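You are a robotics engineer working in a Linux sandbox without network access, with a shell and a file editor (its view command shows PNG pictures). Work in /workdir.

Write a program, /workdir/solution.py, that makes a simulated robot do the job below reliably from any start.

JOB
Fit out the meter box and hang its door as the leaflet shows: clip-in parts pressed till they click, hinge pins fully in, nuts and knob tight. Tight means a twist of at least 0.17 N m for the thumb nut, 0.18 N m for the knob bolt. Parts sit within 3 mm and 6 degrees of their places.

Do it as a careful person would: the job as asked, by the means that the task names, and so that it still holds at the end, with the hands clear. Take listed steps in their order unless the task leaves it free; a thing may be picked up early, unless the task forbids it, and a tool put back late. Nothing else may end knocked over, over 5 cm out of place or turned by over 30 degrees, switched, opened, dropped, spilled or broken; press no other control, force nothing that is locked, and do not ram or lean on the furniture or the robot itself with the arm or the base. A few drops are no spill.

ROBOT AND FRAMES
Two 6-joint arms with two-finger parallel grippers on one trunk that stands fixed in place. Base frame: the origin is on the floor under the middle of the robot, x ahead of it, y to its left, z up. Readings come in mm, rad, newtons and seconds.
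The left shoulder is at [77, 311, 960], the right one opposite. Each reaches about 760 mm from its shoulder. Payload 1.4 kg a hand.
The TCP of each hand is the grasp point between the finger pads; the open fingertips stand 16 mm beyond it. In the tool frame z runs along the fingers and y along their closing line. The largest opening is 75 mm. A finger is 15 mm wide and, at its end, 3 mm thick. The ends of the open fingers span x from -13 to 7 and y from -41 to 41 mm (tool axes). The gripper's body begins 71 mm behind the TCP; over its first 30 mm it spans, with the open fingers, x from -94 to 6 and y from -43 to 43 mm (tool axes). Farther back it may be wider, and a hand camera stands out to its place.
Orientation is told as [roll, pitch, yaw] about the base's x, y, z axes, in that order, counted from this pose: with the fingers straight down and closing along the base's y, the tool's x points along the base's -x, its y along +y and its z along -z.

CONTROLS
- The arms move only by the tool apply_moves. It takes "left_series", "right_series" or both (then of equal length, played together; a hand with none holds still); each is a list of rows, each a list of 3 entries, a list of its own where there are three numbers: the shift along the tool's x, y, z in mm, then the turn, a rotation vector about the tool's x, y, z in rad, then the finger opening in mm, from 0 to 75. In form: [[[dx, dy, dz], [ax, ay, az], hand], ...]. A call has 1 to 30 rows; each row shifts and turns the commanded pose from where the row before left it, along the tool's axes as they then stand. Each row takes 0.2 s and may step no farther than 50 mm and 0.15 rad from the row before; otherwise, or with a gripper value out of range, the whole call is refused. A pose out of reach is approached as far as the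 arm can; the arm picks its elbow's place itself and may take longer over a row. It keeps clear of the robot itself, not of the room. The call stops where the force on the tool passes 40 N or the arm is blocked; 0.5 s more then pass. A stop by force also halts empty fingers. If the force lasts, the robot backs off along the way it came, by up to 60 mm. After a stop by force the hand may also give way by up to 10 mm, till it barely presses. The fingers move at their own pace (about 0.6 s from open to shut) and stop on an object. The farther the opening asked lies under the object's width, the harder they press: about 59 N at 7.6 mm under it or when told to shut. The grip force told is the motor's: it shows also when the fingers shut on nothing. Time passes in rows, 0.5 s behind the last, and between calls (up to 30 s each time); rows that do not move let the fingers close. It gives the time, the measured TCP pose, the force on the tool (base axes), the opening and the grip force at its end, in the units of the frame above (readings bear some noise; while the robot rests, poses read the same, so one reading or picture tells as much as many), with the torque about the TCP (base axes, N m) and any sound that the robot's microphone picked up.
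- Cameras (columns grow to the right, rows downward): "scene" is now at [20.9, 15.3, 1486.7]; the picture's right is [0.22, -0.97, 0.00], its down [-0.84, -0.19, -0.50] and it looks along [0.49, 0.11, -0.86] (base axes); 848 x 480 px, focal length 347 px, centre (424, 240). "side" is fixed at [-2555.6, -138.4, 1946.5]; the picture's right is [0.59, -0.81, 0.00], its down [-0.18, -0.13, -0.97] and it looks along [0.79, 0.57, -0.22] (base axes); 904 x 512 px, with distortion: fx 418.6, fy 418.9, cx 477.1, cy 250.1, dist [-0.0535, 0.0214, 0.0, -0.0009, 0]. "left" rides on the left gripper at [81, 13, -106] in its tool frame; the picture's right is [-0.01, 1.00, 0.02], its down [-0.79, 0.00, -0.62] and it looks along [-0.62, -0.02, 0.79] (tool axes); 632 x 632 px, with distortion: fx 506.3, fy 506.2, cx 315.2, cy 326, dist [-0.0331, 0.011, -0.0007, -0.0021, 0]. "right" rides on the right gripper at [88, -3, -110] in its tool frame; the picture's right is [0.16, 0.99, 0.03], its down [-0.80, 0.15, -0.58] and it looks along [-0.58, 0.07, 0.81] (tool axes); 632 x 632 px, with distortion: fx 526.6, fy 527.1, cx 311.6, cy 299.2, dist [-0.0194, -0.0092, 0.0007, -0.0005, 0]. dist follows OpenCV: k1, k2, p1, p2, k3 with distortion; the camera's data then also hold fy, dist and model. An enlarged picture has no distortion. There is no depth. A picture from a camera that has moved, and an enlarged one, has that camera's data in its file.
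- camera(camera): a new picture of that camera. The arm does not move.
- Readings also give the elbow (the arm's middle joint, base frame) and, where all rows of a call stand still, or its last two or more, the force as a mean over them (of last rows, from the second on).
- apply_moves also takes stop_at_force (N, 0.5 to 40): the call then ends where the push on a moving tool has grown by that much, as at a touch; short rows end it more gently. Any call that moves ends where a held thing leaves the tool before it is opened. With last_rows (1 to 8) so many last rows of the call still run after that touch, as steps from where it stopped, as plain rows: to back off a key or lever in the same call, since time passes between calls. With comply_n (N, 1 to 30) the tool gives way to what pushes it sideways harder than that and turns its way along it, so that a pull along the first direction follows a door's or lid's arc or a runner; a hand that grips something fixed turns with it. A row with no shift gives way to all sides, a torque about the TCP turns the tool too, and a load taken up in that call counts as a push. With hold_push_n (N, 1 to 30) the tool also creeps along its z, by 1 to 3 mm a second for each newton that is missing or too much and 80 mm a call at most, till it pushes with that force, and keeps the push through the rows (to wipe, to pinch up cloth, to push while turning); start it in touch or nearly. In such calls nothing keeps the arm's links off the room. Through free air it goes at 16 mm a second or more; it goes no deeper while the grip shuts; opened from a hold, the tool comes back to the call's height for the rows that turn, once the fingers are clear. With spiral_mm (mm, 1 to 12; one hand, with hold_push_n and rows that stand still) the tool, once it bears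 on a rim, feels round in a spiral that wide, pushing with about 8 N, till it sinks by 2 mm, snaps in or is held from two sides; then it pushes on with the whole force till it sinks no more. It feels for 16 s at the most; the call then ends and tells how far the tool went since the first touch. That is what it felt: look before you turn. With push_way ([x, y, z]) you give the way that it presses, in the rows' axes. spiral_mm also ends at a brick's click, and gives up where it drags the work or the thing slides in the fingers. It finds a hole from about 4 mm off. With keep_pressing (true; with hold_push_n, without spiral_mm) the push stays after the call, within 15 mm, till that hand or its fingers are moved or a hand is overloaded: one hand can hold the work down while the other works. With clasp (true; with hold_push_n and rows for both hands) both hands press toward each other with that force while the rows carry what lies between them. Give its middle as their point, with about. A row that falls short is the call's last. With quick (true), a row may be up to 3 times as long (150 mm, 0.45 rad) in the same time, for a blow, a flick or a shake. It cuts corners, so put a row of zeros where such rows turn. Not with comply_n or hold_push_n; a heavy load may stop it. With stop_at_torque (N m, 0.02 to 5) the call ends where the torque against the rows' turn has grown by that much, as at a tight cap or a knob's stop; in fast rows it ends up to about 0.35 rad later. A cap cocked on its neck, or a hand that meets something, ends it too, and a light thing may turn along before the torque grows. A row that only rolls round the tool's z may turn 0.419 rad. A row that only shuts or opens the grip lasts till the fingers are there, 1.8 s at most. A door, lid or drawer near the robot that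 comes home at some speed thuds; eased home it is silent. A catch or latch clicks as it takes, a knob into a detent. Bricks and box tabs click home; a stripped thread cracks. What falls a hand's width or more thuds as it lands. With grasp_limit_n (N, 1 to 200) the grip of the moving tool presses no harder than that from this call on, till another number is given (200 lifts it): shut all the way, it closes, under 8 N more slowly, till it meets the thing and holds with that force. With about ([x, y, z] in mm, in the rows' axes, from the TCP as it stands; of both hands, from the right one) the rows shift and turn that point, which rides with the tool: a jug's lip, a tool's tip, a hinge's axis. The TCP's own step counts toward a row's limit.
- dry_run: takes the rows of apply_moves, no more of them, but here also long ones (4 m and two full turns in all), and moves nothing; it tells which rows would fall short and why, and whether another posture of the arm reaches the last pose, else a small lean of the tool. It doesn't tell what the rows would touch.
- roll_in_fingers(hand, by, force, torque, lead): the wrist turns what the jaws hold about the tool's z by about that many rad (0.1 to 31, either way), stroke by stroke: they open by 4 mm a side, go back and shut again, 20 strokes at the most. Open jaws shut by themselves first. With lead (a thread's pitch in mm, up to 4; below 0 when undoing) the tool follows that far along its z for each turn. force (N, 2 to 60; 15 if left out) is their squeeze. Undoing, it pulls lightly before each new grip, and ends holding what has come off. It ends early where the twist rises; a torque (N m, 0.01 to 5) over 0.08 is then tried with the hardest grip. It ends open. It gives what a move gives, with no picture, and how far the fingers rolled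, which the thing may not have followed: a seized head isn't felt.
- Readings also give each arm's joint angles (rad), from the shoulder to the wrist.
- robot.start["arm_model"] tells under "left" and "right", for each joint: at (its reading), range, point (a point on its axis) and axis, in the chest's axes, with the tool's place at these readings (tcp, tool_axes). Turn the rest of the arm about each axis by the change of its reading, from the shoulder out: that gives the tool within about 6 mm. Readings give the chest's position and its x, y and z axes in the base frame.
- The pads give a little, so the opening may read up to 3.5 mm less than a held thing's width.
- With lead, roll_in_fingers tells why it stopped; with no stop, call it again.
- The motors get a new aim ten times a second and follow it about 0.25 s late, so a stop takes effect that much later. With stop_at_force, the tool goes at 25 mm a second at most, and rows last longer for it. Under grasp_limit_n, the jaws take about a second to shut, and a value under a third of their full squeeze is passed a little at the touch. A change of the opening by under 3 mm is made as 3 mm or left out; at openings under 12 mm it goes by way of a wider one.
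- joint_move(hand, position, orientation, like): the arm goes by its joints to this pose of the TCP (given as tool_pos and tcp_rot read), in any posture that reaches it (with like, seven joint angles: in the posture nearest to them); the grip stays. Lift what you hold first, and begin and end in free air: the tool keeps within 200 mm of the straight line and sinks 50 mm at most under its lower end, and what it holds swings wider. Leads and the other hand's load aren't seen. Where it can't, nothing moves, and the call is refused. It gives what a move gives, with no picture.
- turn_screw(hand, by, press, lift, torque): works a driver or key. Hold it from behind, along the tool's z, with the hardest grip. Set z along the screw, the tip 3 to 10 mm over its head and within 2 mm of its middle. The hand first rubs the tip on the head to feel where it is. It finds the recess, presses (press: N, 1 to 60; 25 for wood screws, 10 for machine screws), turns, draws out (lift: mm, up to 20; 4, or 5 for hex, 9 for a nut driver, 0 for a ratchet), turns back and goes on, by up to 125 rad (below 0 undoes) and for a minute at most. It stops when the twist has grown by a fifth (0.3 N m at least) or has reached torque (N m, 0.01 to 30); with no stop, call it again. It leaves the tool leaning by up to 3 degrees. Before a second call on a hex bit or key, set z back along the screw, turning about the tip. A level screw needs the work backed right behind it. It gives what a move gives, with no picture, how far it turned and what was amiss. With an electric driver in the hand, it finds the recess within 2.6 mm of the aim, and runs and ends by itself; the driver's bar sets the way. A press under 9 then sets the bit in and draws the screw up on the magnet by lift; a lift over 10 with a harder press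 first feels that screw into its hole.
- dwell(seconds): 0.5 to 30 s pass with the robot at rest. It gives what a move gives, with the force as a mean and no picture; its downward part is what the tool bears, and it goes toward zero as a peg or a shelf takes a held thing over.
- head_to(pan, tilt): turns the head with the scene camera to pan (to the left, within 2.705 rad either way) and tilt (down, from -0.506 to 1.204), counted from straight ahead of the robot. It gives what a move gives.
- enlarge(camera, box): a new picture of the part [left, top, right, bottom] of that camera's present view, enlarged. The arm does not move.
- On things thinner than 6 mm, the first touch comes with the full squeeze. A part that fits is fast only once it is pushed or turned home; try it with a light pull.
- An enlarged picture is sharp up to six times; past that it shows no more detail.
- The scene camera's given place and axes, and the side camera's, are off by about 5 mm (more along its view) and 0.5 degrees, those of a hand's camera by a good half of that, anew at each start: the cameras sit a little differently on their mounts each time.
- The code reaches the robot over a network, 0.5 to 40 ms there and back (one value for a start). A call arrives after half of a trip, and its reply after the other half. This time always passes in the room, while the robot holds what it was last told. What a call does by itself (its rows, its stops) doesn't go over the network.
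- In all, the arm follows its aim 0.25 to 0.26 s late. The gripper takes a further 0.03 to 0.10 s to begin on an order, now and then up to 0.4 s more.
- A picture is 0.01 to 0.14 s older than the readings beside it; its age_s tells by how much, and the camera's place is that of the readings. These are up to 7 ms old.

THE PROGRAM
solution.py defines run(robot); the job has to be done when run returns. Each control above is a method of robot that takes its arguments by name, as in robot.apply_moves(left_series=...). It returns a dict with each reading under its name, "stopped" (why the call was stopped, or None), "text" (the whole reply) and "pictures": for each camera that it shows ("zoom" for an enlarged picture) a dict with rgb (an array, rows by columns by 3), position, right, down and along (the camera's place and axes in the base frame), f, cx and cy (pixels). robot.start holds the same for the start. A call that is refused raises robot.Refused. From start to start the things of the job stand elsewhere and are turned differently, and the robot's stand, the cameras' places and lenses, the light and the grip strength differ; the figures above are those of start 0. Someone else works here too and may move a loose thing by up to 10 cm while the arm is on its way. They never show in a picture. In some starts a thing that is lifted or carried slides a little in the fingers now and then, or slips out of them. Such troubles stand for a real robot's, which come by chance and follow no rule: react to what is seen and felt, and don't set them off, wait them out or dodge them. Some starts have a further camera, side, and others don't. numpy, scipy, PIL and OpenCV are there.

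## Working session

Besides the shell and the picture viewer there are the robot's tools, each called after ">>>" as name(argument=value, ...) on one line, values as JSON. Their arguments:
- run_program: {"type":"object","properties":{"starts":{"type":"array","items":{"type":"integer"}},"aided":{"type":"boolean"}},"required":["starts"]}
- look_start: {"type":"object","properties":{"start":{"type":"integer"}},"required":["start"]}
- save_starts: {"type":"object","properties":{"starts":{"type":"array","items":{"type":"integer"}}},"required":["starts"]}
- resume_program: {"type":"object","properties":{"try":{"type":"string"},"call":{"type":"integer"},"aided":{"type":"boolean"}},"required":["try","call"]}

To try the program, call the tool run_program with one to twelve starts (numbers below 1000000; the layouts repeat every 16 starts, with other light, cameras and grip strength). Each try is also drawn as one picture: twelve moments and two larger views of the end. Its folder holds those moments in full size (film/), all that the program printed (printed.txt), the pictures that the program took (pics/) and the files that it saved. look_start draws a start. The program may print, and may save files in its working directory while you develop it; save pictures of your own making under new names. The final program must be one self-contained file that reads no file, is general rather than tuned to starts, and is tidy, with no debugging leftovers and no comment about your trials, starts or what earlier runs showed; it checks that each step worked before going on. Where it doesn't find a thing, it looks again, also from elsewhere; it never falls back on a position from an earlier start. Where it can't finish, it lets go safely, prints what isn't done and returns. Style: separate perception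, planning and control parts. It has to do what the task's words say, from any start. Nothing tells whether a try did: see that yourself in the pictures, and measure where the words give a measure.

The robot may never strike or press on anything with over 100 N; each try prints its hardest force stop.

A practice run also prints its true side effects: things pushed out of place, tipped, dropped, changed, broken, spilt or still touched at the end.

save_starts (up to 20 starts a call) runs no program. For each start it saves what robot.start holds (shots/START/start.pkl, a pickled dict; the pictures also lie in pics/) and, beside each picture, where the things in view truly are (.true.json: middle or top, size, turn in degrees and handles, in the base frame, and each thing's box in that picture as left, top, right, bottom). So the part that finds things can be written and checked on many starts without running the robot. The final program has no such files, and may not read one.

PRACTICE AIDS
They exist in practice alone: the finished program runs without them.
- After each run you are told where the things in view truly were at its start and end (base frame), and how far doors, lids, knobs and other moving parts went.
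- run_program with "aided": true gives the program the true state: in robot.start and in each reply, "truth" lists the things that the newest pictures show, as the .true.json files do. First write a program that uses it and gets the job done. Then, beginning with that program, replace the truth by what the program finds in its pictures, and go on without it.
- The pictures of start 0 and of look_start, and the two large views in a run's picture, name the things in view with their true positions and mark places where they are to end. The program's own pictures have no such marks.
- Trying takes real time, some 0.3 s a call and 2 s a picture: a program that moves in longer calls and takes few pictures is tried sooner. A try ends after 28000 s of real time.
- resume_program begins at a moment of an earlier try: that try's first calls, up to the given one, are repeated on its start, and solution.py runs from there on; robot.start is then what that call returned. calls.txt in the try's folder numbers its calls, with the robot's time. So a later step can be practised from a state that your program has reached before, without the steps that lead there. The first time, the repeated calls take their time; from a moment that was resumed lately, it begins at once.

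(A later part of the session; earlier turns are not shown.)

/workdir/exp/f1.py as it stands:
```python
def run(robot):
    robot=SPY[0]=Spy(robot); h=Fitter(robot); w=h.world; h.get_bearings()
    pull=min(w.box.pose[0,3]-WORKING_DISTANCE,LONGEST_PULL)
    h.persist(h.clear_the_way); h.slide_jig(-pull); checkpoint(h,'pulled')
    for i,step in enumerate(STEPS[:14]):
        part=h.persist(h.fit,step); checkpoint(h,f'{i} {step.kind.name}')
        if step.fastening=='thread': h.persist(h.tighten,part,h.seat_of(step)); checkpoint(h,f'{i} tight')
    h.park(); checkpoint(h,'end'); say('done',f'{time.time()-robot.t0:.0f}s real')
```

>>> run_program(starts=[0,1,2,14], aided=true)

```text
start 0: the program crashed; ended at 886 s after 586 calls; force stops 1, the hardest at 40 N; side effects: meter grommet0 is still touched; picture: runs/030_start0/film.png
truly, at the start (base frame, mm): fuse board middle [674.0, -261.0, 766.0], turned -65.0 degrees; case door middle [596.0, 370.0, 777.0], turned 91.0 degrees; hinge pin middle [406.0, 432.0, 778.0], turned 88.0 degrees; hinge pin middle [451.0, 433.0, 778.0], turned 88.0 degrees; cable grommet middle [404.0, 174.0, 765.0], turned 21.0 degrees; cable grommet middle [435.0, 106.0, 765.0], turned -2.0 degrees; earth grommet middle [362.0, 326.0, 751.0], turned 11.0 degrees; thumb nut middle [435.0, -105.0, 765.0], turned -48.0 degrees; thumb nut middle [365.0, -47.0, 750.0], turned -156.0 degrees; fuse carrier middle [415.0, 53.0, 764.0], turned 134.0 degrees; fuse carrier middle [418.0, -298.0, 764.0], turned 118.0 degrees; fuse carrier middle [450.0, -220.0, 764.0], turned 36.0 degrees; neutral link middle [390.0, -278.0, 766.0], turned 59.0 degrees; main switch middle [485.0, -316.0, 766.0], turned -151.0 degrees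; electric meter middle [533.0, -130.0, 773.0], turned 119.0 degrees; terminal cover middle [519.0, -252.0, 765.0], turned -75.0 degrees
truly, at the end (base frame, mm): fuse board middle [641.0, -256.0, 766.0], turned -63.0 degrees; case door middle [547.0, 373.0, 777.0], turned 92.0 degrees; hinge pin middle [355.0, 430.0, 778.0], turned 180.0 degrees; hinge pin middle [400.0, 432.0, 778.0], turned 180.0 degrees; cable grommet middle [462.0, -8.0, 779.0], turned 98.0 degrees; cable grommet middle [456.0, 156.0, 773.0], turned 87.0 degrees; thumb nut middle [397.0, -106.0, 765.0], turned -47.0 degrees; thumb nut middle [376.0, 221.0, 765.0], turned -159.0 degrees; fuse carrier middle [374.0, 51.0, 764.0], turned 126.0 degrees; fuse carrier middle [386.0, -300.0, 764.0], turned 110.0 degrees; fuse carrier middle [416.0, -221.0, 764.0], turned 35.0 degrees; neutral link middle [357.0, -280.0, 766.0], turned 61.0 degrees; main switch middle [454.0, -316.0, 766.0], turned -140.0 degrees; electric meter middle [497.0, -128.0, 773.0], turned 121.0 degrees; terminal cover middle [486.0, -251.0, 765.0], turned -73.0 degrees; sight window middle [396.0, 285.0, 763.0], turned -132.0 degrees
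[165 287s] TROUBLE the cable grommet does not click
[216 362s] TROUBLE the move was stopped: stopped in row 3 (left hand): the force on the tool passed its limit at 40 N (the readin
[271 442s] TROUBLE the cable grommet does not click
[326 525s] TROUBLE the cable grommet does not click
[380 606s] TROUBLE the cable grommet does not click
[439 692s] TROUBLE the cable grommet does not click
[494 775s] TROUBLE the cable grommet does not click
Traceback (most recent call last):
  File "solution.py", line 2325, in run
    part=h.persist(h.fit,step); checkpoint(h,f'{i} {step.kind.name}')
  File "solution.py", line 2132, in persist
    return action(*arguments)
  File "solution.py", line 2160, in fit
    self.enter(arm, place, step.entry * self.world.box.scale)
    ~~~~~~~~~~^^^^^^^^^^^^^^^^^^^^^^^^^^^^^^^^^^^^^^^^^^^^^^^
  File "solution.py", line 2185, in enter
    raise Trouble(f"the {arm.part.kind.name} does not enter its seat")
<run_path>.Trouble: the cable grommet does not enter its seat

start 1: the program crashed; ended at 791 s after 591 calls; force stops 2, the hardest at 41 N; side effects: meter grommet0 is still touched; meter parts board hangs over the edge; picture: runs/030_start1/film.png
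truly, at the start (base frame, mm): fuse board middle [657.0, -399.0, 758.0], turned 86.0 degrees; case door middle [671.0, 209.0, 769.0], turned 77.0 degrees; hinge pin middle [506.0, 290.0, 770.0], turned 86.0 degrees; hinge pin middle [551.0, 284.0, 770.0], turned 12.0 degrees; cable grommet middle [402.0, -128.0, 743.0], turned 7.0 degrees; cable grommet middle [567.0, -241.0, 757.0], turned -157.0 degrees; earth grommet middle [420.0, -52.0, 743.0], turned 128.0 degrees; thumb nut middle [521.0, 109.0, 757.0], turned -51.0 degrees; thumb nut middle [372.0, -370.0, 743.0], turned -119.0 degrees; fuse carrier middle [416.0, -246.0, 756.0], turned 112.0 degrees; fuse carrier middle [397.0, -404.0, 756.0], turned -43.0 degrees; fuse carrier middle [473.0, -385.0, 756.0], turned 53.0 degrees; neutral link middle [435.0, -420.0, 758.0], turned 77.0 degrees; main switch middle [518.0, -460.0, 768.0], turned 56.0 degrees; electric meter middle [525.0, -312.0, 765.0], turned -149.0 degrees; terminal cover middle [547.0, -399.0, 757.0], turned 106.0 degrees
truly, at the end (base frame, mm): fuse board middle [540.0, -390.0, 758.0], turned 84.0 degrees; case door middle [570.0, 218.0, 769.0], turned 75.0 degrees; hinge pin middle [407.0, 303.0, 770.0], turned 170.0 degrees; hinge pin middle [452.0, 296.0, 770.0], turned -8.0 degrees; cable grommet middle [432.0, -147.0, 767.0], turned 168.0 degrees; cable grommet middle [456.0, 16.0, 765.0], turned -121.0 degrees; earth grommet middle [409.0, 185.0, 757.0], turned 128.0 degrees; thumb nut middle [418.0, 122.0, 757.0], turned -53.0 degrees; thumb nut middle [332.0, -296.0, 757.0], turned -132.0 degrees; fuse carrier middle [303.0, -230.0, 756.0], turned 110.0 degrees; fuse carrier middle [280.0, -387.0, 756.0], turned -29.0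 degrees; fuse carrier middle [356.0, -370.0, 756.0], turned 54.0 degrees; neutral link middle [318.0, -405.0, 758.0], turned 76.0 degrees; electric meter middle [410.0, -299.0, 765.0], turned -150.0 degrees; terminal cover middle [430.0, -387.0, 757.0], turned 105.0 degrees; sight window middle [371.0, 100.0, 756.0], turned -150.0 degrees
[153 282s] TROUBLE a pose is out of reach
[200 355s] TROUBLE the cable grommet does not click
[261 430s] TROUBLE the cable grommet does not click
[311 485s] TROUBLE the cable grommet does not click
[361 542s] TROUBLE the cable grommet does not click
[405 590s] TROUBLE the cable grommet does not click
[449 639s] TROUBLE the move was stopped: stopped in row 3 (right hand): the force on the tool passed its limit at 41 N (the readi
[496 690s] TROUBLE the cable grommet does not click
[543 740s] TROUBLE the move was stopped: stopped in row 3 (right hand): the force on the tool passed its limit at 40 N (the readi
Traceback (most recent call last):
  File "solution.py", line 2325, in run
    part=h.persist(h.fit,step); checkpoint(h,f'{i} {step.kind.name}')
  File "solution.py", line 2132, in persist
    return action(*arguments)
  File "solution.py", line 2162, in fit
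    self.press_in(arm, place)
    ~~~~~~~~~~~~~^^^^^^^^^^^^
  File "solution.py", line 2195, in press_in
    raise Trouble(f"the {arm.part.kind.name} does not click")
<run_path>.Trouble: the cable grommet does not click

start 2: the program crashed; ended at 1835 s after 1139 calls; force stops 0; side effects: meter fuse0 is still touched; picture: runs/030_start2/film.png
truly, at the start (base frame, mm): fuse board middle [636.0, -176.0, 764.0], turned -89.0 degrees; case door middle [568.0, 402.0, 775.0], turned 91.0 degrees; hinge pin middle [383.0, 464.0, 776.0], turned 90.0 degrees; hinge pin middle [429.0, 466.0, 776.0], turned 90.0 degrees; cable grommet middle [352.0, 235.0, 750.0], turned -92.0 degrees; cable grommet middle [344.0, 182.0, 752.0], turned -85.0 degrees; earth grommet middle [354.0, 59.0, 748.0], turned -165.0 degrees; thumb nut middle [362.0, -36.0, 748.0], turned 102.0 degrees; thumb nut middle [391.0, -80.0, 762.0], turned -62.0 degrees; fuse carrier middle [526.0, -334.0, 761.0], turned 3.0 degrees; fuse carrier middle [420.0, -281.0, 761.0], turned -63.0 degrees; fuse carrier middle [474.0, -251.0, 769.0], turned 132.0 degrees; neutral link middle [430.0, -218.0, 764.0], turned 0.0 degrees; main switch middle [484.0, -302.0, 763.0], turned 38.0 degrees; electric meter middle [513.0, -98.0, 771.0], turned 176.0 degrees; sight window middle [367.0, 291.0, 761.0], turned 83.0 degrees
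truly, at the end (base frame, mm): fuse board middle [552.0, 106.0, 783.0], turned -88.0 degrees; case door middle [535.0, 402.0, 775.0], turned 91.0 degrees; hinge pin middle [349.0, 463.0, 776.0], turned 3.0 degrees; hinge pin middle [395.0, 466.0, 776.0], turned 3.0 degrees; cable grommet middle [465.0, 16.0, 771.0], turned -106.0 degrees; earth grommet middle [459.0, 141.0, 771.0], turned -146.0 degrees; thumb nut middle [512.0, 192.0, 785.0], turned -170.0 degrees; thumb nut middle [520.0, 15.0, 790.0], turned -176.0 degrees; fuse carrier middle [586.0, 16.0, 816.0], turned -87.0 degrees; fuse carrier middle [579.0, 46.0, 798.0], turned -87.0 degrees; fuse carrier middle [578.0, 77.0, 797.0], turned 92.0 degrees; neutral link middle [399.0, -219.0, 764.0], turned 1.0 degrees; main switch middle [454.0, -303.0, 763.0], turned 39.0 degrees; electric meter middle [482.0, -98.0, 771.0], turned 176.0 degrees; terminal cover middle [512.0, -277.0, 762.0], turned 178.0 degrees; sight window middle [334.0, 290.0, 761.0], turned 83.0 degrees
[62 131s] TROUBLE a pose is out of reach
[87 164s] TROUBLE the cable grommet is no longer where it was
[134 229s] TROUBLE the cable grommet has slipped in the fingers
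[255 416s] TROUBLE the cable grommet does not click
[308 487s] TROUBLE the cable grommet does not click
[359 558s] TROUBLE the cable grommet does not click
[411 632s] TROUBLE the cable grommet does not click
[884 1460s] TROUBLE the fingers shut to 39.0 mm on the 28.8 mm of the fuse carrier
[909 1492s] TROUBLE the fingers shut to 38.7 mm on the 28.8 mm of the fuse carrier
[934 1523s] TROUBLE the fingers shut to 39.0 mm on the 28.8 mm of the fuse carrier
[987 1604s] TROUBLE a pose is out of reach
[1025 1662s] TROUBLE a pose is out of reach
[1063 1720s] TROUBLE a pose is out of reach
[1101 1777s] TROUBLE a pose is out of reach
Traceback (most recent call last):
  File "solution.py", line 2325, in run
    part=h.persist(h.fit,step); checkpoint(h,f'{i} {step.kind.name}')
  File "solution.py", line 2132, in persist
    return action(*arguments)
  File "solution.py", line 2160, in fit
    self.enter(arm, place, step.entry * self.world.box.scale)
    ~~~~~~~~~~^^^^^^^^^^^^^^^^^^^^^^^^^^^^^^^^^^^^^^^^^^^^^^^
  File "solution.py", line 2176, in enter
    arm.glide(lifted(place @ inverse(arm.load.pose), entry + 7))
    ~~~~~~~~~^^^^^^^^^^^^^^^^^^^^^^^^^^^^^^^^^^^^^^^^^^^^^^^^^^^
  File "solution.py", line 2281, in g
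    r=f(s,*a,**k)
  File "solution.py", line 1845, in glide
    self.follow(self.line(goal, *push, **options))
                ~~~~~~~~~^^^^^^^^^^^^^^^^^^^^^^^^
  File "solution.py", line 1828, in line
    start, end = start or Waypoint(self.target, self.torques), self.waypoint(goal, *push)
                                                               ~~~~~~~~~~~~~^^^^^^^^^^^^^
  File "solution.py", line 1822, in waypoint
    raise Trouble("a pose is out of reach")
<run_path>.Trouble: a pose is out of reach

start 14: the program crashed; ended at 2057 s after 1397 calls; force stops 0; side effects: meter parts board hangs over the edge; picture: runs/030_start14/film.png
truly, at the start (base frame, mm): fuse board middle [707.0, -405.0, 758.0], turned -85.0 degrees; case door middle [703.0, 290.0, 769.0], turned -93.0 degrees; hinge pin middle [518.0, 354.0, 770.0], turned 85.0 degrees; hinge pin middle [565.0, 352.0, 770.0], turned 85.0 degrees; cable grommet middle [511.0, 132.0, 757.0], turned -96.0 degrees; cable grommet middle [520.0, -40.0, 757.0], turned -132.0 degrees; earth grommet middle [467.0, 150.0, 742.0], turned -42.0 degrees; thumb nut middle [452.0, -164.0, 742.0], turned 164.0 degrees; thumb nut middle [452.0, -73.0, 742.0], turned -145.0 degrees; fuse carrier middle [603.0, -453.0, 755.0], turned 21.0 degrees; fuse carrier middle [496.0, -394.0, 755.0], turned -70.0 degrees; fuse carrier middle [509.0, -309.0, 755.0], turned 9.0 degrees; neutral link middle [463.0, -301.0, 758.0], turned 103.0 degrees; main switch middle [574.0, -422.0, 757.0], turned 93.0 degrees; electric meter middle [572.0, -208.0, 765.0], turned 82.0 degrees; terminal cover middle [603.0, -330.0, 756.0], turned 117.0 degrees
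truly, at the end (base frame, mm): fuse board middle [589.0, -31.0, 778.0], turned -94.0 degrees; case door middle [607.0, 293.0, 769.0], turned -94.0 degrees; hinge pin middle [422.0, 360.0, 770.0], turned -3.0 degrees; hinge pin middle [470.0, 357.0, 770.0], turned -3.0 degrees; cable grommet middle [490.0, -112.0, 765.0], turned 94.0 degrees; cable grommet middle [501.0, 62.0, 765.0], turned -15.0 degrees; earth grommet middle [498.0, 17.0, 765.0], turned 16.0 degrees; thumb nut middle [546.0, -119.0, 780.0], turned -80.0 degrees; thumb nut middle [558.0, 63.0, 780.0], turned 96.0 degrees; fuse carrier middle [554.0, -420.0, 755.0], turned -174.0 degrees; fuse carrier middle [610.0, -96.0, 793.0], turned -94.0 degrees; fuse carrier middle [612.0, -64.0, 793.0], turned -94.0 degrees; neutral link middle [359.0, -295.0, 758.0], turned 102.0 degrees; main switch middle [469.0, -417.0, 757.0], turned 99.0 degrees; electric meter middle [470.0, -204.0, 765.0], turned 82.0 degrees; terminal cover middle [499.0, -325.0, 756.0], turned 116.0 degrees
[171 280s] TROUBLE the cable grommet does not click
[209 325s] TROUBLE the cable grommet sits badly in the fingers
[305 466s] TROUBLE the cable grommet does not click
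[1267 2033s] TROUBLE the fingers shut to 40.8 mm on the 29.7 mm of the fuse carrier
[1289 2041s] TROUBLE no fuse carrier is to be seen
[1307 2041s] TROUBLE no fuse carrier is to be seen
[1325 2041s] TROUBLE no fuse carrier is to be seen
[1343 2041s] TROUBLE no fuse carrier is to be seen
[1361 2041s] TROUBLE no fuse carrier is to be seen
[1379 2041s] TROUBLE no fuse carrier is to be seen
Traceback (most recent call last):
  File "solution.py", line 2325, in run
    part=h.persist(h.fit,step); checkpoint(h,f'{i} {step.kind.name}')
  File "solution.py", line 2132, in persist
    return action(*arguments)
  File "solution.py", line 2157, in fit
    raise Trouble(f"no {step.kind.name} is to be seen")
<run_path>.Trouble: no fuse carrier is to be seen
```

```bash
cd /workdir && wc -l src/*.py exp/dev3.py exp/f1.py
```

```text
   180 src/a_geometry.py
   262 src/b_solids.py
   212 src/c_models.py
   268 src/d_fitting.py
   186 src/e_recognise.py
    99 src/f_calibration.py
   197 src/f_world.py
   299 src/g_planning.py
   183 src/h_control.py
   215 src/i_handling.py
   142 src/j_job.py
    76 exp/dev3.py
     8 exp/f1.py
  2327 total
```

```bash
cd /workdir && cat src/h_control.py src/i_handling.py
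```

```text
# ======================================================================================
# Control, part 1: moving the soft arms.  Each joint acts as a spring with friction, so the
# commanded pose is set ahead of the wanted one by what friction, load and push will take.
# ======================================================================================

STIFFNESS = np.array([80e3, 80e3, 80e3, 10e3, 10e3, 10e3])
Waypoint = collections.namedtuple("Waypoint", "joints torques")


def friction(joints):
    return np.array([0.28, 0.52 + 0.62 * abs(math.sin(joints[1])), 0.35, 0.35, 0.42, 0.34]) * DEG


def eased(count):
    """Shares of a way, one for each row, that start and end gently."""
    t = np.arange(1, count + 1) / count
    return t - 0.85 * np.sin(2 * math.pi * t) / (2 * math.pi)


class Arm:
    def __init__(self, robot, hand, calibration):
        self.robot, self.hand, self.calibration = robot, hand, calibration
        self.command, self.in_step, self.sounds = None, False, ""
        self.note(robot.start)
        self.opening = min(self.width, 75.0)
        self.target, self.torques, self.heading = self.joints, np.zeros(6), np.zeros(6)
        self.part, self.load, self.weight, self.grip = None, None, 0.0, 0.0

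    def note(self, reply):
        """Takes this arm's readings from a reply; after a stop the commanded pose is no longer known exactly."""
        read = pose_from_reading(reply[self.hand + "_tool_pos"], reply[self.hand + "_tcp_rot"])
        if self.command is None or reply["stopped"]:
            self.command, self.in_step = read, False
        self.note_pose(read)
        self.width = reply[self.hand + "_gripper_width"]
        self.sounds += "".join(line for line in reply["text"].splitlines() if "heard" in line)

    def note_pose(self, read):
        reading, aim = solve_joints(self.hand, [read, self.command])[0]
        self.posture = Posture(reading, np.clip((aim - reading) / friction(reading), -1, 1))

    @property
    def joints(self):
        return self.posture.reading + self.calibration.error(self.hand, self.posture)

    @property
    def tool(self):
        return forward(self.hand, self.joints)

    @property
    def held(self):
        return self.load.at(self.tool @ self.load.pose)

    def take(self, part, place):
        """Notes that a part now rides in the fingers, at a pose in the tool's frame."""
        self.weight, self.grip, self.sounds = part.kind.weight * part.body.scale ** 3, self.width, ""
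        self.part, self.load, part.body = part, part.body.at(place), None

    def drop(self):
        part, self.part, self.load, self.weight = self.part, None, None, 0.0
        self.target, self.torques = self.joints, np.zeros(6)
        return part

    def solve(self, tool):
        return solve_joints(self.hand, tool, self.calibration[self.hand, "offset"])

    def get_in_step(self, command=None):
        """Makes the commanded pose a known one again. The hand has to be in free air."""
        self.command = self.command if command is None else command
        reply = self.robot.joint_move(hand=self.hand, position=self.command[:3, 3].tolist(),
                                      orientation=angles_of(self.command))
        self.in_step = True
        self.note(reply)
        self.target = self.joints

    def burden(self, joints):
        """The torques that it takes to bear the load."""
        if not self.part:
            return 0.0
        lever = forward(self.hand, joints)[:3, :3] @ self.load.middle
        return self.weight * np.concatenate([Z, cross(lever, Z)]) @ jacobian(self.hand, joints)

    def twist(self, point):
        """The moment (N m, clockwise from above) that the hand exerts about a point, by how far the joints lag."""
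        reading, motion = self.posture.reading, jacobian(self.hand, self.joints)
        lag = solve_joints(self.hand, self.command)[0] - reading - self.heading * friction(reading)
        motion[:3] += cross(motion[3:].T, point - self.tool[:3, 3]).T
        give, likely = motion / STIFFNESS, np.diag([2.0, 2.0, 3.0, 150, 150, 1000]) ** 2
        scatter = np.diag(np.array([0.14, 0.3, 0.4, 0.3, 0.16, 0.14]) * DEG) ** 2
        return -(likely @ give @ np.linalg.solve(give.T @ likely @ give + scatter, lag))[5] / 1000

    def rows(self, waypoints):
        """The rows of apply_moves that lead through the waypoints."""
        rows, reached, heading = [], self.joints, self.posture.strain
        error, last = reached - self.posture.reading, solve_joints(self.hand, self.command)[0]
        for joints, torques in waypoints:
            moving = np.abs(joints - reached) > 0.05 * DEG
            heading, reached = np.where(moving, np.sign(joints - reached), heading), np.where(moving, joints, reached)
            lead = heading * friction(joints) + (torques + self.burden(joints)) / STIFFNESS
            error = self.calibration.error(self.hand, Posture(joints - error, np.clip(lead / friction(joints), -1, 1)))
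            aim = np.clip(joints - error + lead, JOINT_LOW + 0.02, JOINT_HIGH - 0.02)
            aim[2] = max(aim[2], FOREARM_BEND + 0.12)
            distance, angle = gap(self.command, forward(self.hand, aim))
            count = 1 + int(max(distance / 46, angle / 0.138))
            for step in range(1, count + 1):
                change = inverse(self.command) @ forward(self.hand, last + (aim - last) * step / count)
                shift, turn = change[:3, 3].round(1), rotvec(change).round(3)
                rows.append([shift.tolist(), turn.tolist(), self.opening])
                self.command = self.command @ pose(shift, rot(turn))
            last, self.target, self.torques, self.heading = aim, joints, torques, heading
        return rows

    def waypoint(self, tool, force=(0, 0, 0), at=None, moment=(0, 0, 0)):
        """The tool at a pose, exerting a force (at a point; else at the TCP) and a moment."""
        joints, margin = self.solve(tool)
        if margin < 0:
            raise Trouble("a pose is out of reach")
        lever = np.zeros(3) if at is None else at - tool[:3, 3]
        return Waypoint(joints, np.concatenate([force, moment + cross(lever, force)]) @ jacobian(self.hand, joints))

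    def line(self, goal, *push, speed=40.0, start=None):
        """Waypoints straight to a tool pose, building up a push on the way (see `waypoint`)."""
        start, end = start or Waypoint(self.target, self.torques), self.waypoint(goal, *push)
        first = forward(self.hand, start.joints)
        distance, angle = gap(first, goal)
        strain = np.abs((end.torques - start.torques) / STIFFNESS).max()
        shares = eased(min(2 + int(max(distance, 150 * angle, 200 * strain) / (0.2 * speed)), 26))
        joints = self.solve([blend(first, goal, share) for share in shares])[0]
        return [Waypoint(q, start.torques + share * (end.torques - start.torques)) for q, share in zip(joints, shares)]

    def arc(self, tool, about, angle, force=(0, 0, 0)):
        """Waypoints that turn the tool about an upright axis, exerting a force there."""
        shares = eased(2 + int(abs(angle) / 0.2))
        return [self.waypoint(turned(tool, share * angle * Z, about), force, about) for share in shares]

    def follow(self, path):
        drive({self: path + path[-1:]})

    def glide(self, goal, *push, **options):
        self.follow(self.line(goal, *push, **options))

    def home_in(self, goal, tolerance, back=Z):
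        """Goes to a pose. Each landing scatters, so one that is off is made anew from a little way back."""
        self.glide(goal, speed=25)
        for attempt in range(5):
            if gap(self.tool, goal)[0] > tolerance * (1 + 0.15 * attempt):
                path = self.line(shifted(goal, 9 * back))
                self.follow(path + self.line(goal, speed=15, start=path[-1]))

    def fly(self, corners):
        """Goes through joint postures at a steady pace."""
        lengths = np.cumsum([0] + [sweep(b - a) + 1e-6 for a, b in zip(corners, corners[1:])])
        marks = np.union1d(lengths[1:], lengths[-1] * eased(3 + int(lengths[-1] / (25 if self.weight > 1 else 36))))
        path = np.column_stack([np.interp(marks, lengths, column) for column in np.transpose(corners)])
        drive({self: [Waypoint(joints, np.zeros(6)) for joints in path]})

    def rise(self, height):
        self.fly([self.target, reachable_near(self.hand, lifted(self.tool, height))])

    def set_fingers(self, opening, **options):
        self.opening = float(np.clip(opening, 0, 75))
        play({self: [[[0, 0, 0], [0, 0, 0], self.opening]] * 2}, **options)


def drive(paths, **options):
    """Takes one arm, or both together, through waypoints."""
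    play({arm: arm.rows(path) for arm, path in paths.items()}, **options)


def play(series, **options):
    count = max(len(rows) for rows in series.values())
    series = {arm: rows + [[[0, 0, 0], [0, 0, 0], arm.opening]] * (count - len(rows)) for arm, rows in series.items()}
    for first in range(0, count, 30):
        robot = next(iter(series)).robot
        reply = robot.apply_moves(**{arm.hand + "_series": rows[first:first + 30] for arm, rows in series.items()}, **options)
        for arm in series:
            arm.note(reply)
            if reply["stopped"]:
                arm.target, arm.torques = arm.joints, np.zeros(6)
        if reply["stopped"]:
            raise Trouble(f"the move was stopped: {reply['stopped']}")


# ======================================================================================
# Control, part 2: picking parts up, carrying them and setting them down.
# ======================================================================================

class Handler:
    """Moves parts about with one hand at a time, while the other one is parked."""

    def __init__(self, robot):
        self.robot, self.world = robot, World(robot)
        self.calibration = self.world.calibration
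        self.arms = {hand: Arm(robot, hand, self.calibration) for hand in HANDS}

    def get_bearings(self):
        """Finds the box, learns from views of it how each arm's readings err, and finds the parts."""
        world = self.world
        for hand, arm in self.arms.items():
            arm.get_in_step(PARKED[hand])
        world.find_box()
        for hand, arm in self.arms.items():
            arm.opening, seen = 30.0, 0
            for joints in viewing_postures(hand, self.calibration.mount(hand), world.box, 14):
                if seen < 7:
                    arm.fly([arm.joints, joints])
                    view = world.hand_view(arm)
                    if seen < 3:
                        world.sight_fingers(arm, view)
                    seen += world.sight(arm, view, world.box.middle, 0.38)
            arm.fly([arm.joints, arm.solve(PARKED[hand])[0]])
            if seen < 4:
                raise Trouble(f"the {hand} camera does not show the box")
        world.take_stock()

    @property
    def offsets(self):
        return {hand: self.calibration[hand, "offset"] for hand in HANDS}

    def space(self, *without):
        cameras = {hand: tuple(np.rint(self.calibration.mounts[hand][:3, 3])) for hand in HANDS}
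        return Space(self.world.relief(self.world.bodies(*without)), self.world.home, cameras)

    def travel(self, arm, tool):
        """Goes through the air to a pose, clear of what stands on the bench."""
        if not arm.in_step:
            arm.get_in_step()
        goal = reachable_near(arm.hand, tool)
        corners = self.space().route(arm.hand, arm.target, goal, max(arm.opening, arm.width), arm.load)
        if not corners:
            raise Trouble("there is no free way")
        arm.fly(corners)

    def park(self, *arms):
        for arm in arms or self.arms.values():
            if gap(arm.tool, PARKED[arm.hand])[0] > 60:
                self.travel(arm, PARKED[arm.hand])

    def call_up(self, hand):
        """Parks the other arm, and uses the free view that this gives to see whether the box has moved."""
        other = self.arms[HANDS[hand == "left"]]
        if gap(other.tool, PARKED[other.hand])[0] > 60:
            self.park()
            self.world.track_jig()
        return self.arms[hand]

    def roomy_opening(self, arm, tool, width, space):
        """A wide opening for a grasp that still leaves the fingers room."""
        def merit(opening):
            return min(space.clearance(tool[None], space.balls(arm.hand, opening)).min(), 4.0) + 0.3 * opening

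        return max((min(width + spare, 75) for spare in (5, 7, 9, 12, 16)), key=merit)

    def pick(self, part, grasp):
        """Looks at a part from close by, takes it and lifts it. Gives the arm."""
        world, arm = self.world, self.call_up(grasp.hand)
        tool = part.body.pose @ grasp.tool
        arm.opening = self.roomy_opening(arm, tool, grasp.width, self.space(part))
        up = unit(Z - tool[2, 1] * tool[:3, 1])
        rise = max(part.body.corners[:, 2].max() + 12 - apply(tool, (0, 0, FINGERTIP))[2], 22)
        self.travel(arm, shifted(tool, rise * up))
        self.look_at(arm, part)
        tool = part.body.pose @ grasp.tool
        if gap(arm.tool, shifted(tool, rise * up))[0] > 2.5:
            arm.glide(shifted(tool, (rise - 4) * up))
        arm.home_in(tool, 1.6, up)
        arm.set_fingers(0)
        if not -4.5 < arm.width - grasp.width < 3:
            part.body = None
            raise Trouble(f"the fingers shut to {arm.width} mm on the {grasp.width:.1f} mm of the {part.kind.name}")
        arm.take(part, centred(inverse(arm.tool) @ part.body.pose, inverse(grasp.tool)))
        arm.glide(lifted(arm.tool, HOVER))
        if not world.sight_load(arm, world.hand_view(arm)):
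            raise Trouble(f"the {part.kind.name} sits badly in the fingers")
        return arm

    def hover(self, arm, place, height):
        """Carries the load to over a place, and looks how hand and load stand."""
        self.travel(arm, lifted(place @ inverse(arm.load.pose), height))
        self.check(arm, place)

    def check(self, arm, place):
        view = self.world.hand_view(arm)
        self.world.sight(arm, view, place[:3, 3])
        if not any(self.world.sight_load(arm, view, doubt) for doubt in (1.0, 4.0)):
            raise Trouble(f"the {arm.part.kind.name} has slipped in the fingers")

    def release(self, arm):
        """Lets go of the load and draws back."""
        tool, held = arm.tool, arm.held
        arm.set_fingers(self.roomy_opening(arm, tool, arm.width + 2, self.space()))
        arm.drop().body = held
        arm.glide(lifted(tool, 15))
        arm.rise(max(held.corners[:, 2].max() + 14 - apply(arm.tool, (0, 0, FINGERTIP))[2], 8))

    def lower(self, arm, place):
        tool = place @ inverse(arm.load.pose)
        path = arm.line(tool)
        arm.follow(path + arm.line(tool, -(arm.weight + 0.8) * Z, place[:3, 3], start=path[-1]))
        self.release(arm)

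    def put(self, arm, place):
        part = arm.part
        self.hover(arm, place, HOVER)
        self.lower(arm, place)
        self.look_at(arm, part)

    def look_at(self, arm, part):
        view = self.world.hand_view(arm)
        self.world.sight(arm, view, part.body.middle)
        if not self.world.sight_part(view, part):
            part.body = None
            raise Trouble(f"the {part.kind.name} is no longer where it was")

    def stops(self, part, near):
        """The places where a part may be set down."""
        box, relief = self.world.box, self.space(part).relief
        if part.kind.large:
            return wide_resting_places(part.kind, box, self.world.home, relief)
        return resting_places(part.kind, box, relief, near)

    def get_clear(self, arm):
        """After trouble: eases off, sets down what the hand still holds and parks it."""
        if not arm.in_step:
            arm.get_in_step()
        if gap(arm.tool, PARKED[arm.hand])[0] < 60 and not arm.part:
            return
        arm.fly([arm.target, arm.joints])
        if arm.part and (arm.width < 0.5 * arm.grip or arm.part.fitted):
            arm.drop()
        if not arm.part and arm.width > 3:
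            arm.set_fingers(max(arm.opening, arm.width + 8))
        arm.rise(35)
        if arm.part:
            places = (np.array(self.stops(arm.part, arm.held.middle))[:, None] @ arm.part.kind.alike).reshape(-1, 4, 4)
            place = places[nearest_pose(arm.hand, arm.joints, places @ inverse(arm.load.pose), self.space(), arm.width + 8)]
            self.travel(arm, lifted(place @ inverse(arm.load.pose), HOVER))
            self.lower(arm, place)
        self.park(arm)

    def bring(self, part, goals):
        """Takes a part in a grasp that suits one of some places, setting it down on the way if need be.

        Gives the arm and that place.
        """
        for _ in range(5):
            planner = Planner(part.kind, self.world.box.scale, self.space(part), self.offsets)
            transfer = planner.first_transfer(part.body.pose, goals, self.stops(part, part.body.middle))
            if not transfer:
                break
            arm = self.pick(part, transfer.grasp)
            if transfer.final:
                return arm, transfer.place
            self.put(arm, transfer.place)
        raise Trouble(f"no grasp takes the {part.kind.name} to its place")

    def strays(self):
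        """The small parts that are not wholly on the board."""
        top = self.world.box.world((0, 0, BOARD_TOP))[2]
        return [part for part in self.world.parts
                if part.body and not part.kind.large and part.body.corners[:, 2].min() < top - 4]

    def put_on_board(self, part):
        places = resting_places(part.kind, self.world.box, self.space(part).relief, part.body.middle)
        self.put(*self.bring(part, [place for place in places if place[2, 2] > 0.9]))

    def slide_jig(self, distance):
        """Slides the box on its board back (or, below zero, to the front), with both hands on its front wall."""
        box, way, touches = self.world.box, math.copysign(1, distance) * self.world.box.pose[:3, 1], {}
        for side, arm in zip((-1, 1), self.arms.values()):
            arm.opening = 0.0
            touches[arm] = wall_pose(arm.hand, box, side * 85, distance, self.calibration[arm.hand, "offset"])
            self.travel(arm, shifted(touches[arm], 35 * Z - 8 * way))
            self.world.sight(arm, self.world.hand_view(arm), touches[arm][:3, 3])
            arm.glide(shifted(touches[arm], -7 * way))
        gone, force = 0.0, 3.0
        try:
            while gone < abs(distance) - 5 and force < 24:
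                ahead = min(gone + 8, abs(distance))
                drive({arm: arm.line(shifted(touch, ahead * way), force * way, speed=15) for arm, touch in touches.items()})
                step = np.mean([(arm.tool - touch)[:3, 3] @ way for arm, touch in touches.items()]) - 0.2 * force - gone
                gone, force = max(gone + step, 0), force + np.clip(0.2 * (ahead - gone - step), -1.5, 1.5)
        finally:
            drive({arm: arm.line(shifted(touch, (gone - 8) * way)) for arm, touch in touches.items()})
            self.world.move_jig(pose(gone * way))
            for arm in touches:
                arm.fly([arm.target, reachable_near(arm.hand, lifted(arm.tool, 40))])
            self.park()
            self.world.track_jig(10.0)


def centred(found, planned):
    """Where a part comes to sit in the tool's frame, once the closing fingers have squared and centred it."""
    middle = apply(found @ inverse(planned), (0, 0, 10))
    square = turned(found, rotvec(swing(found[:3, :3] @ planned[1, :3], Y)), middle)
    return shifted(square, -middle[1] * Y)
```

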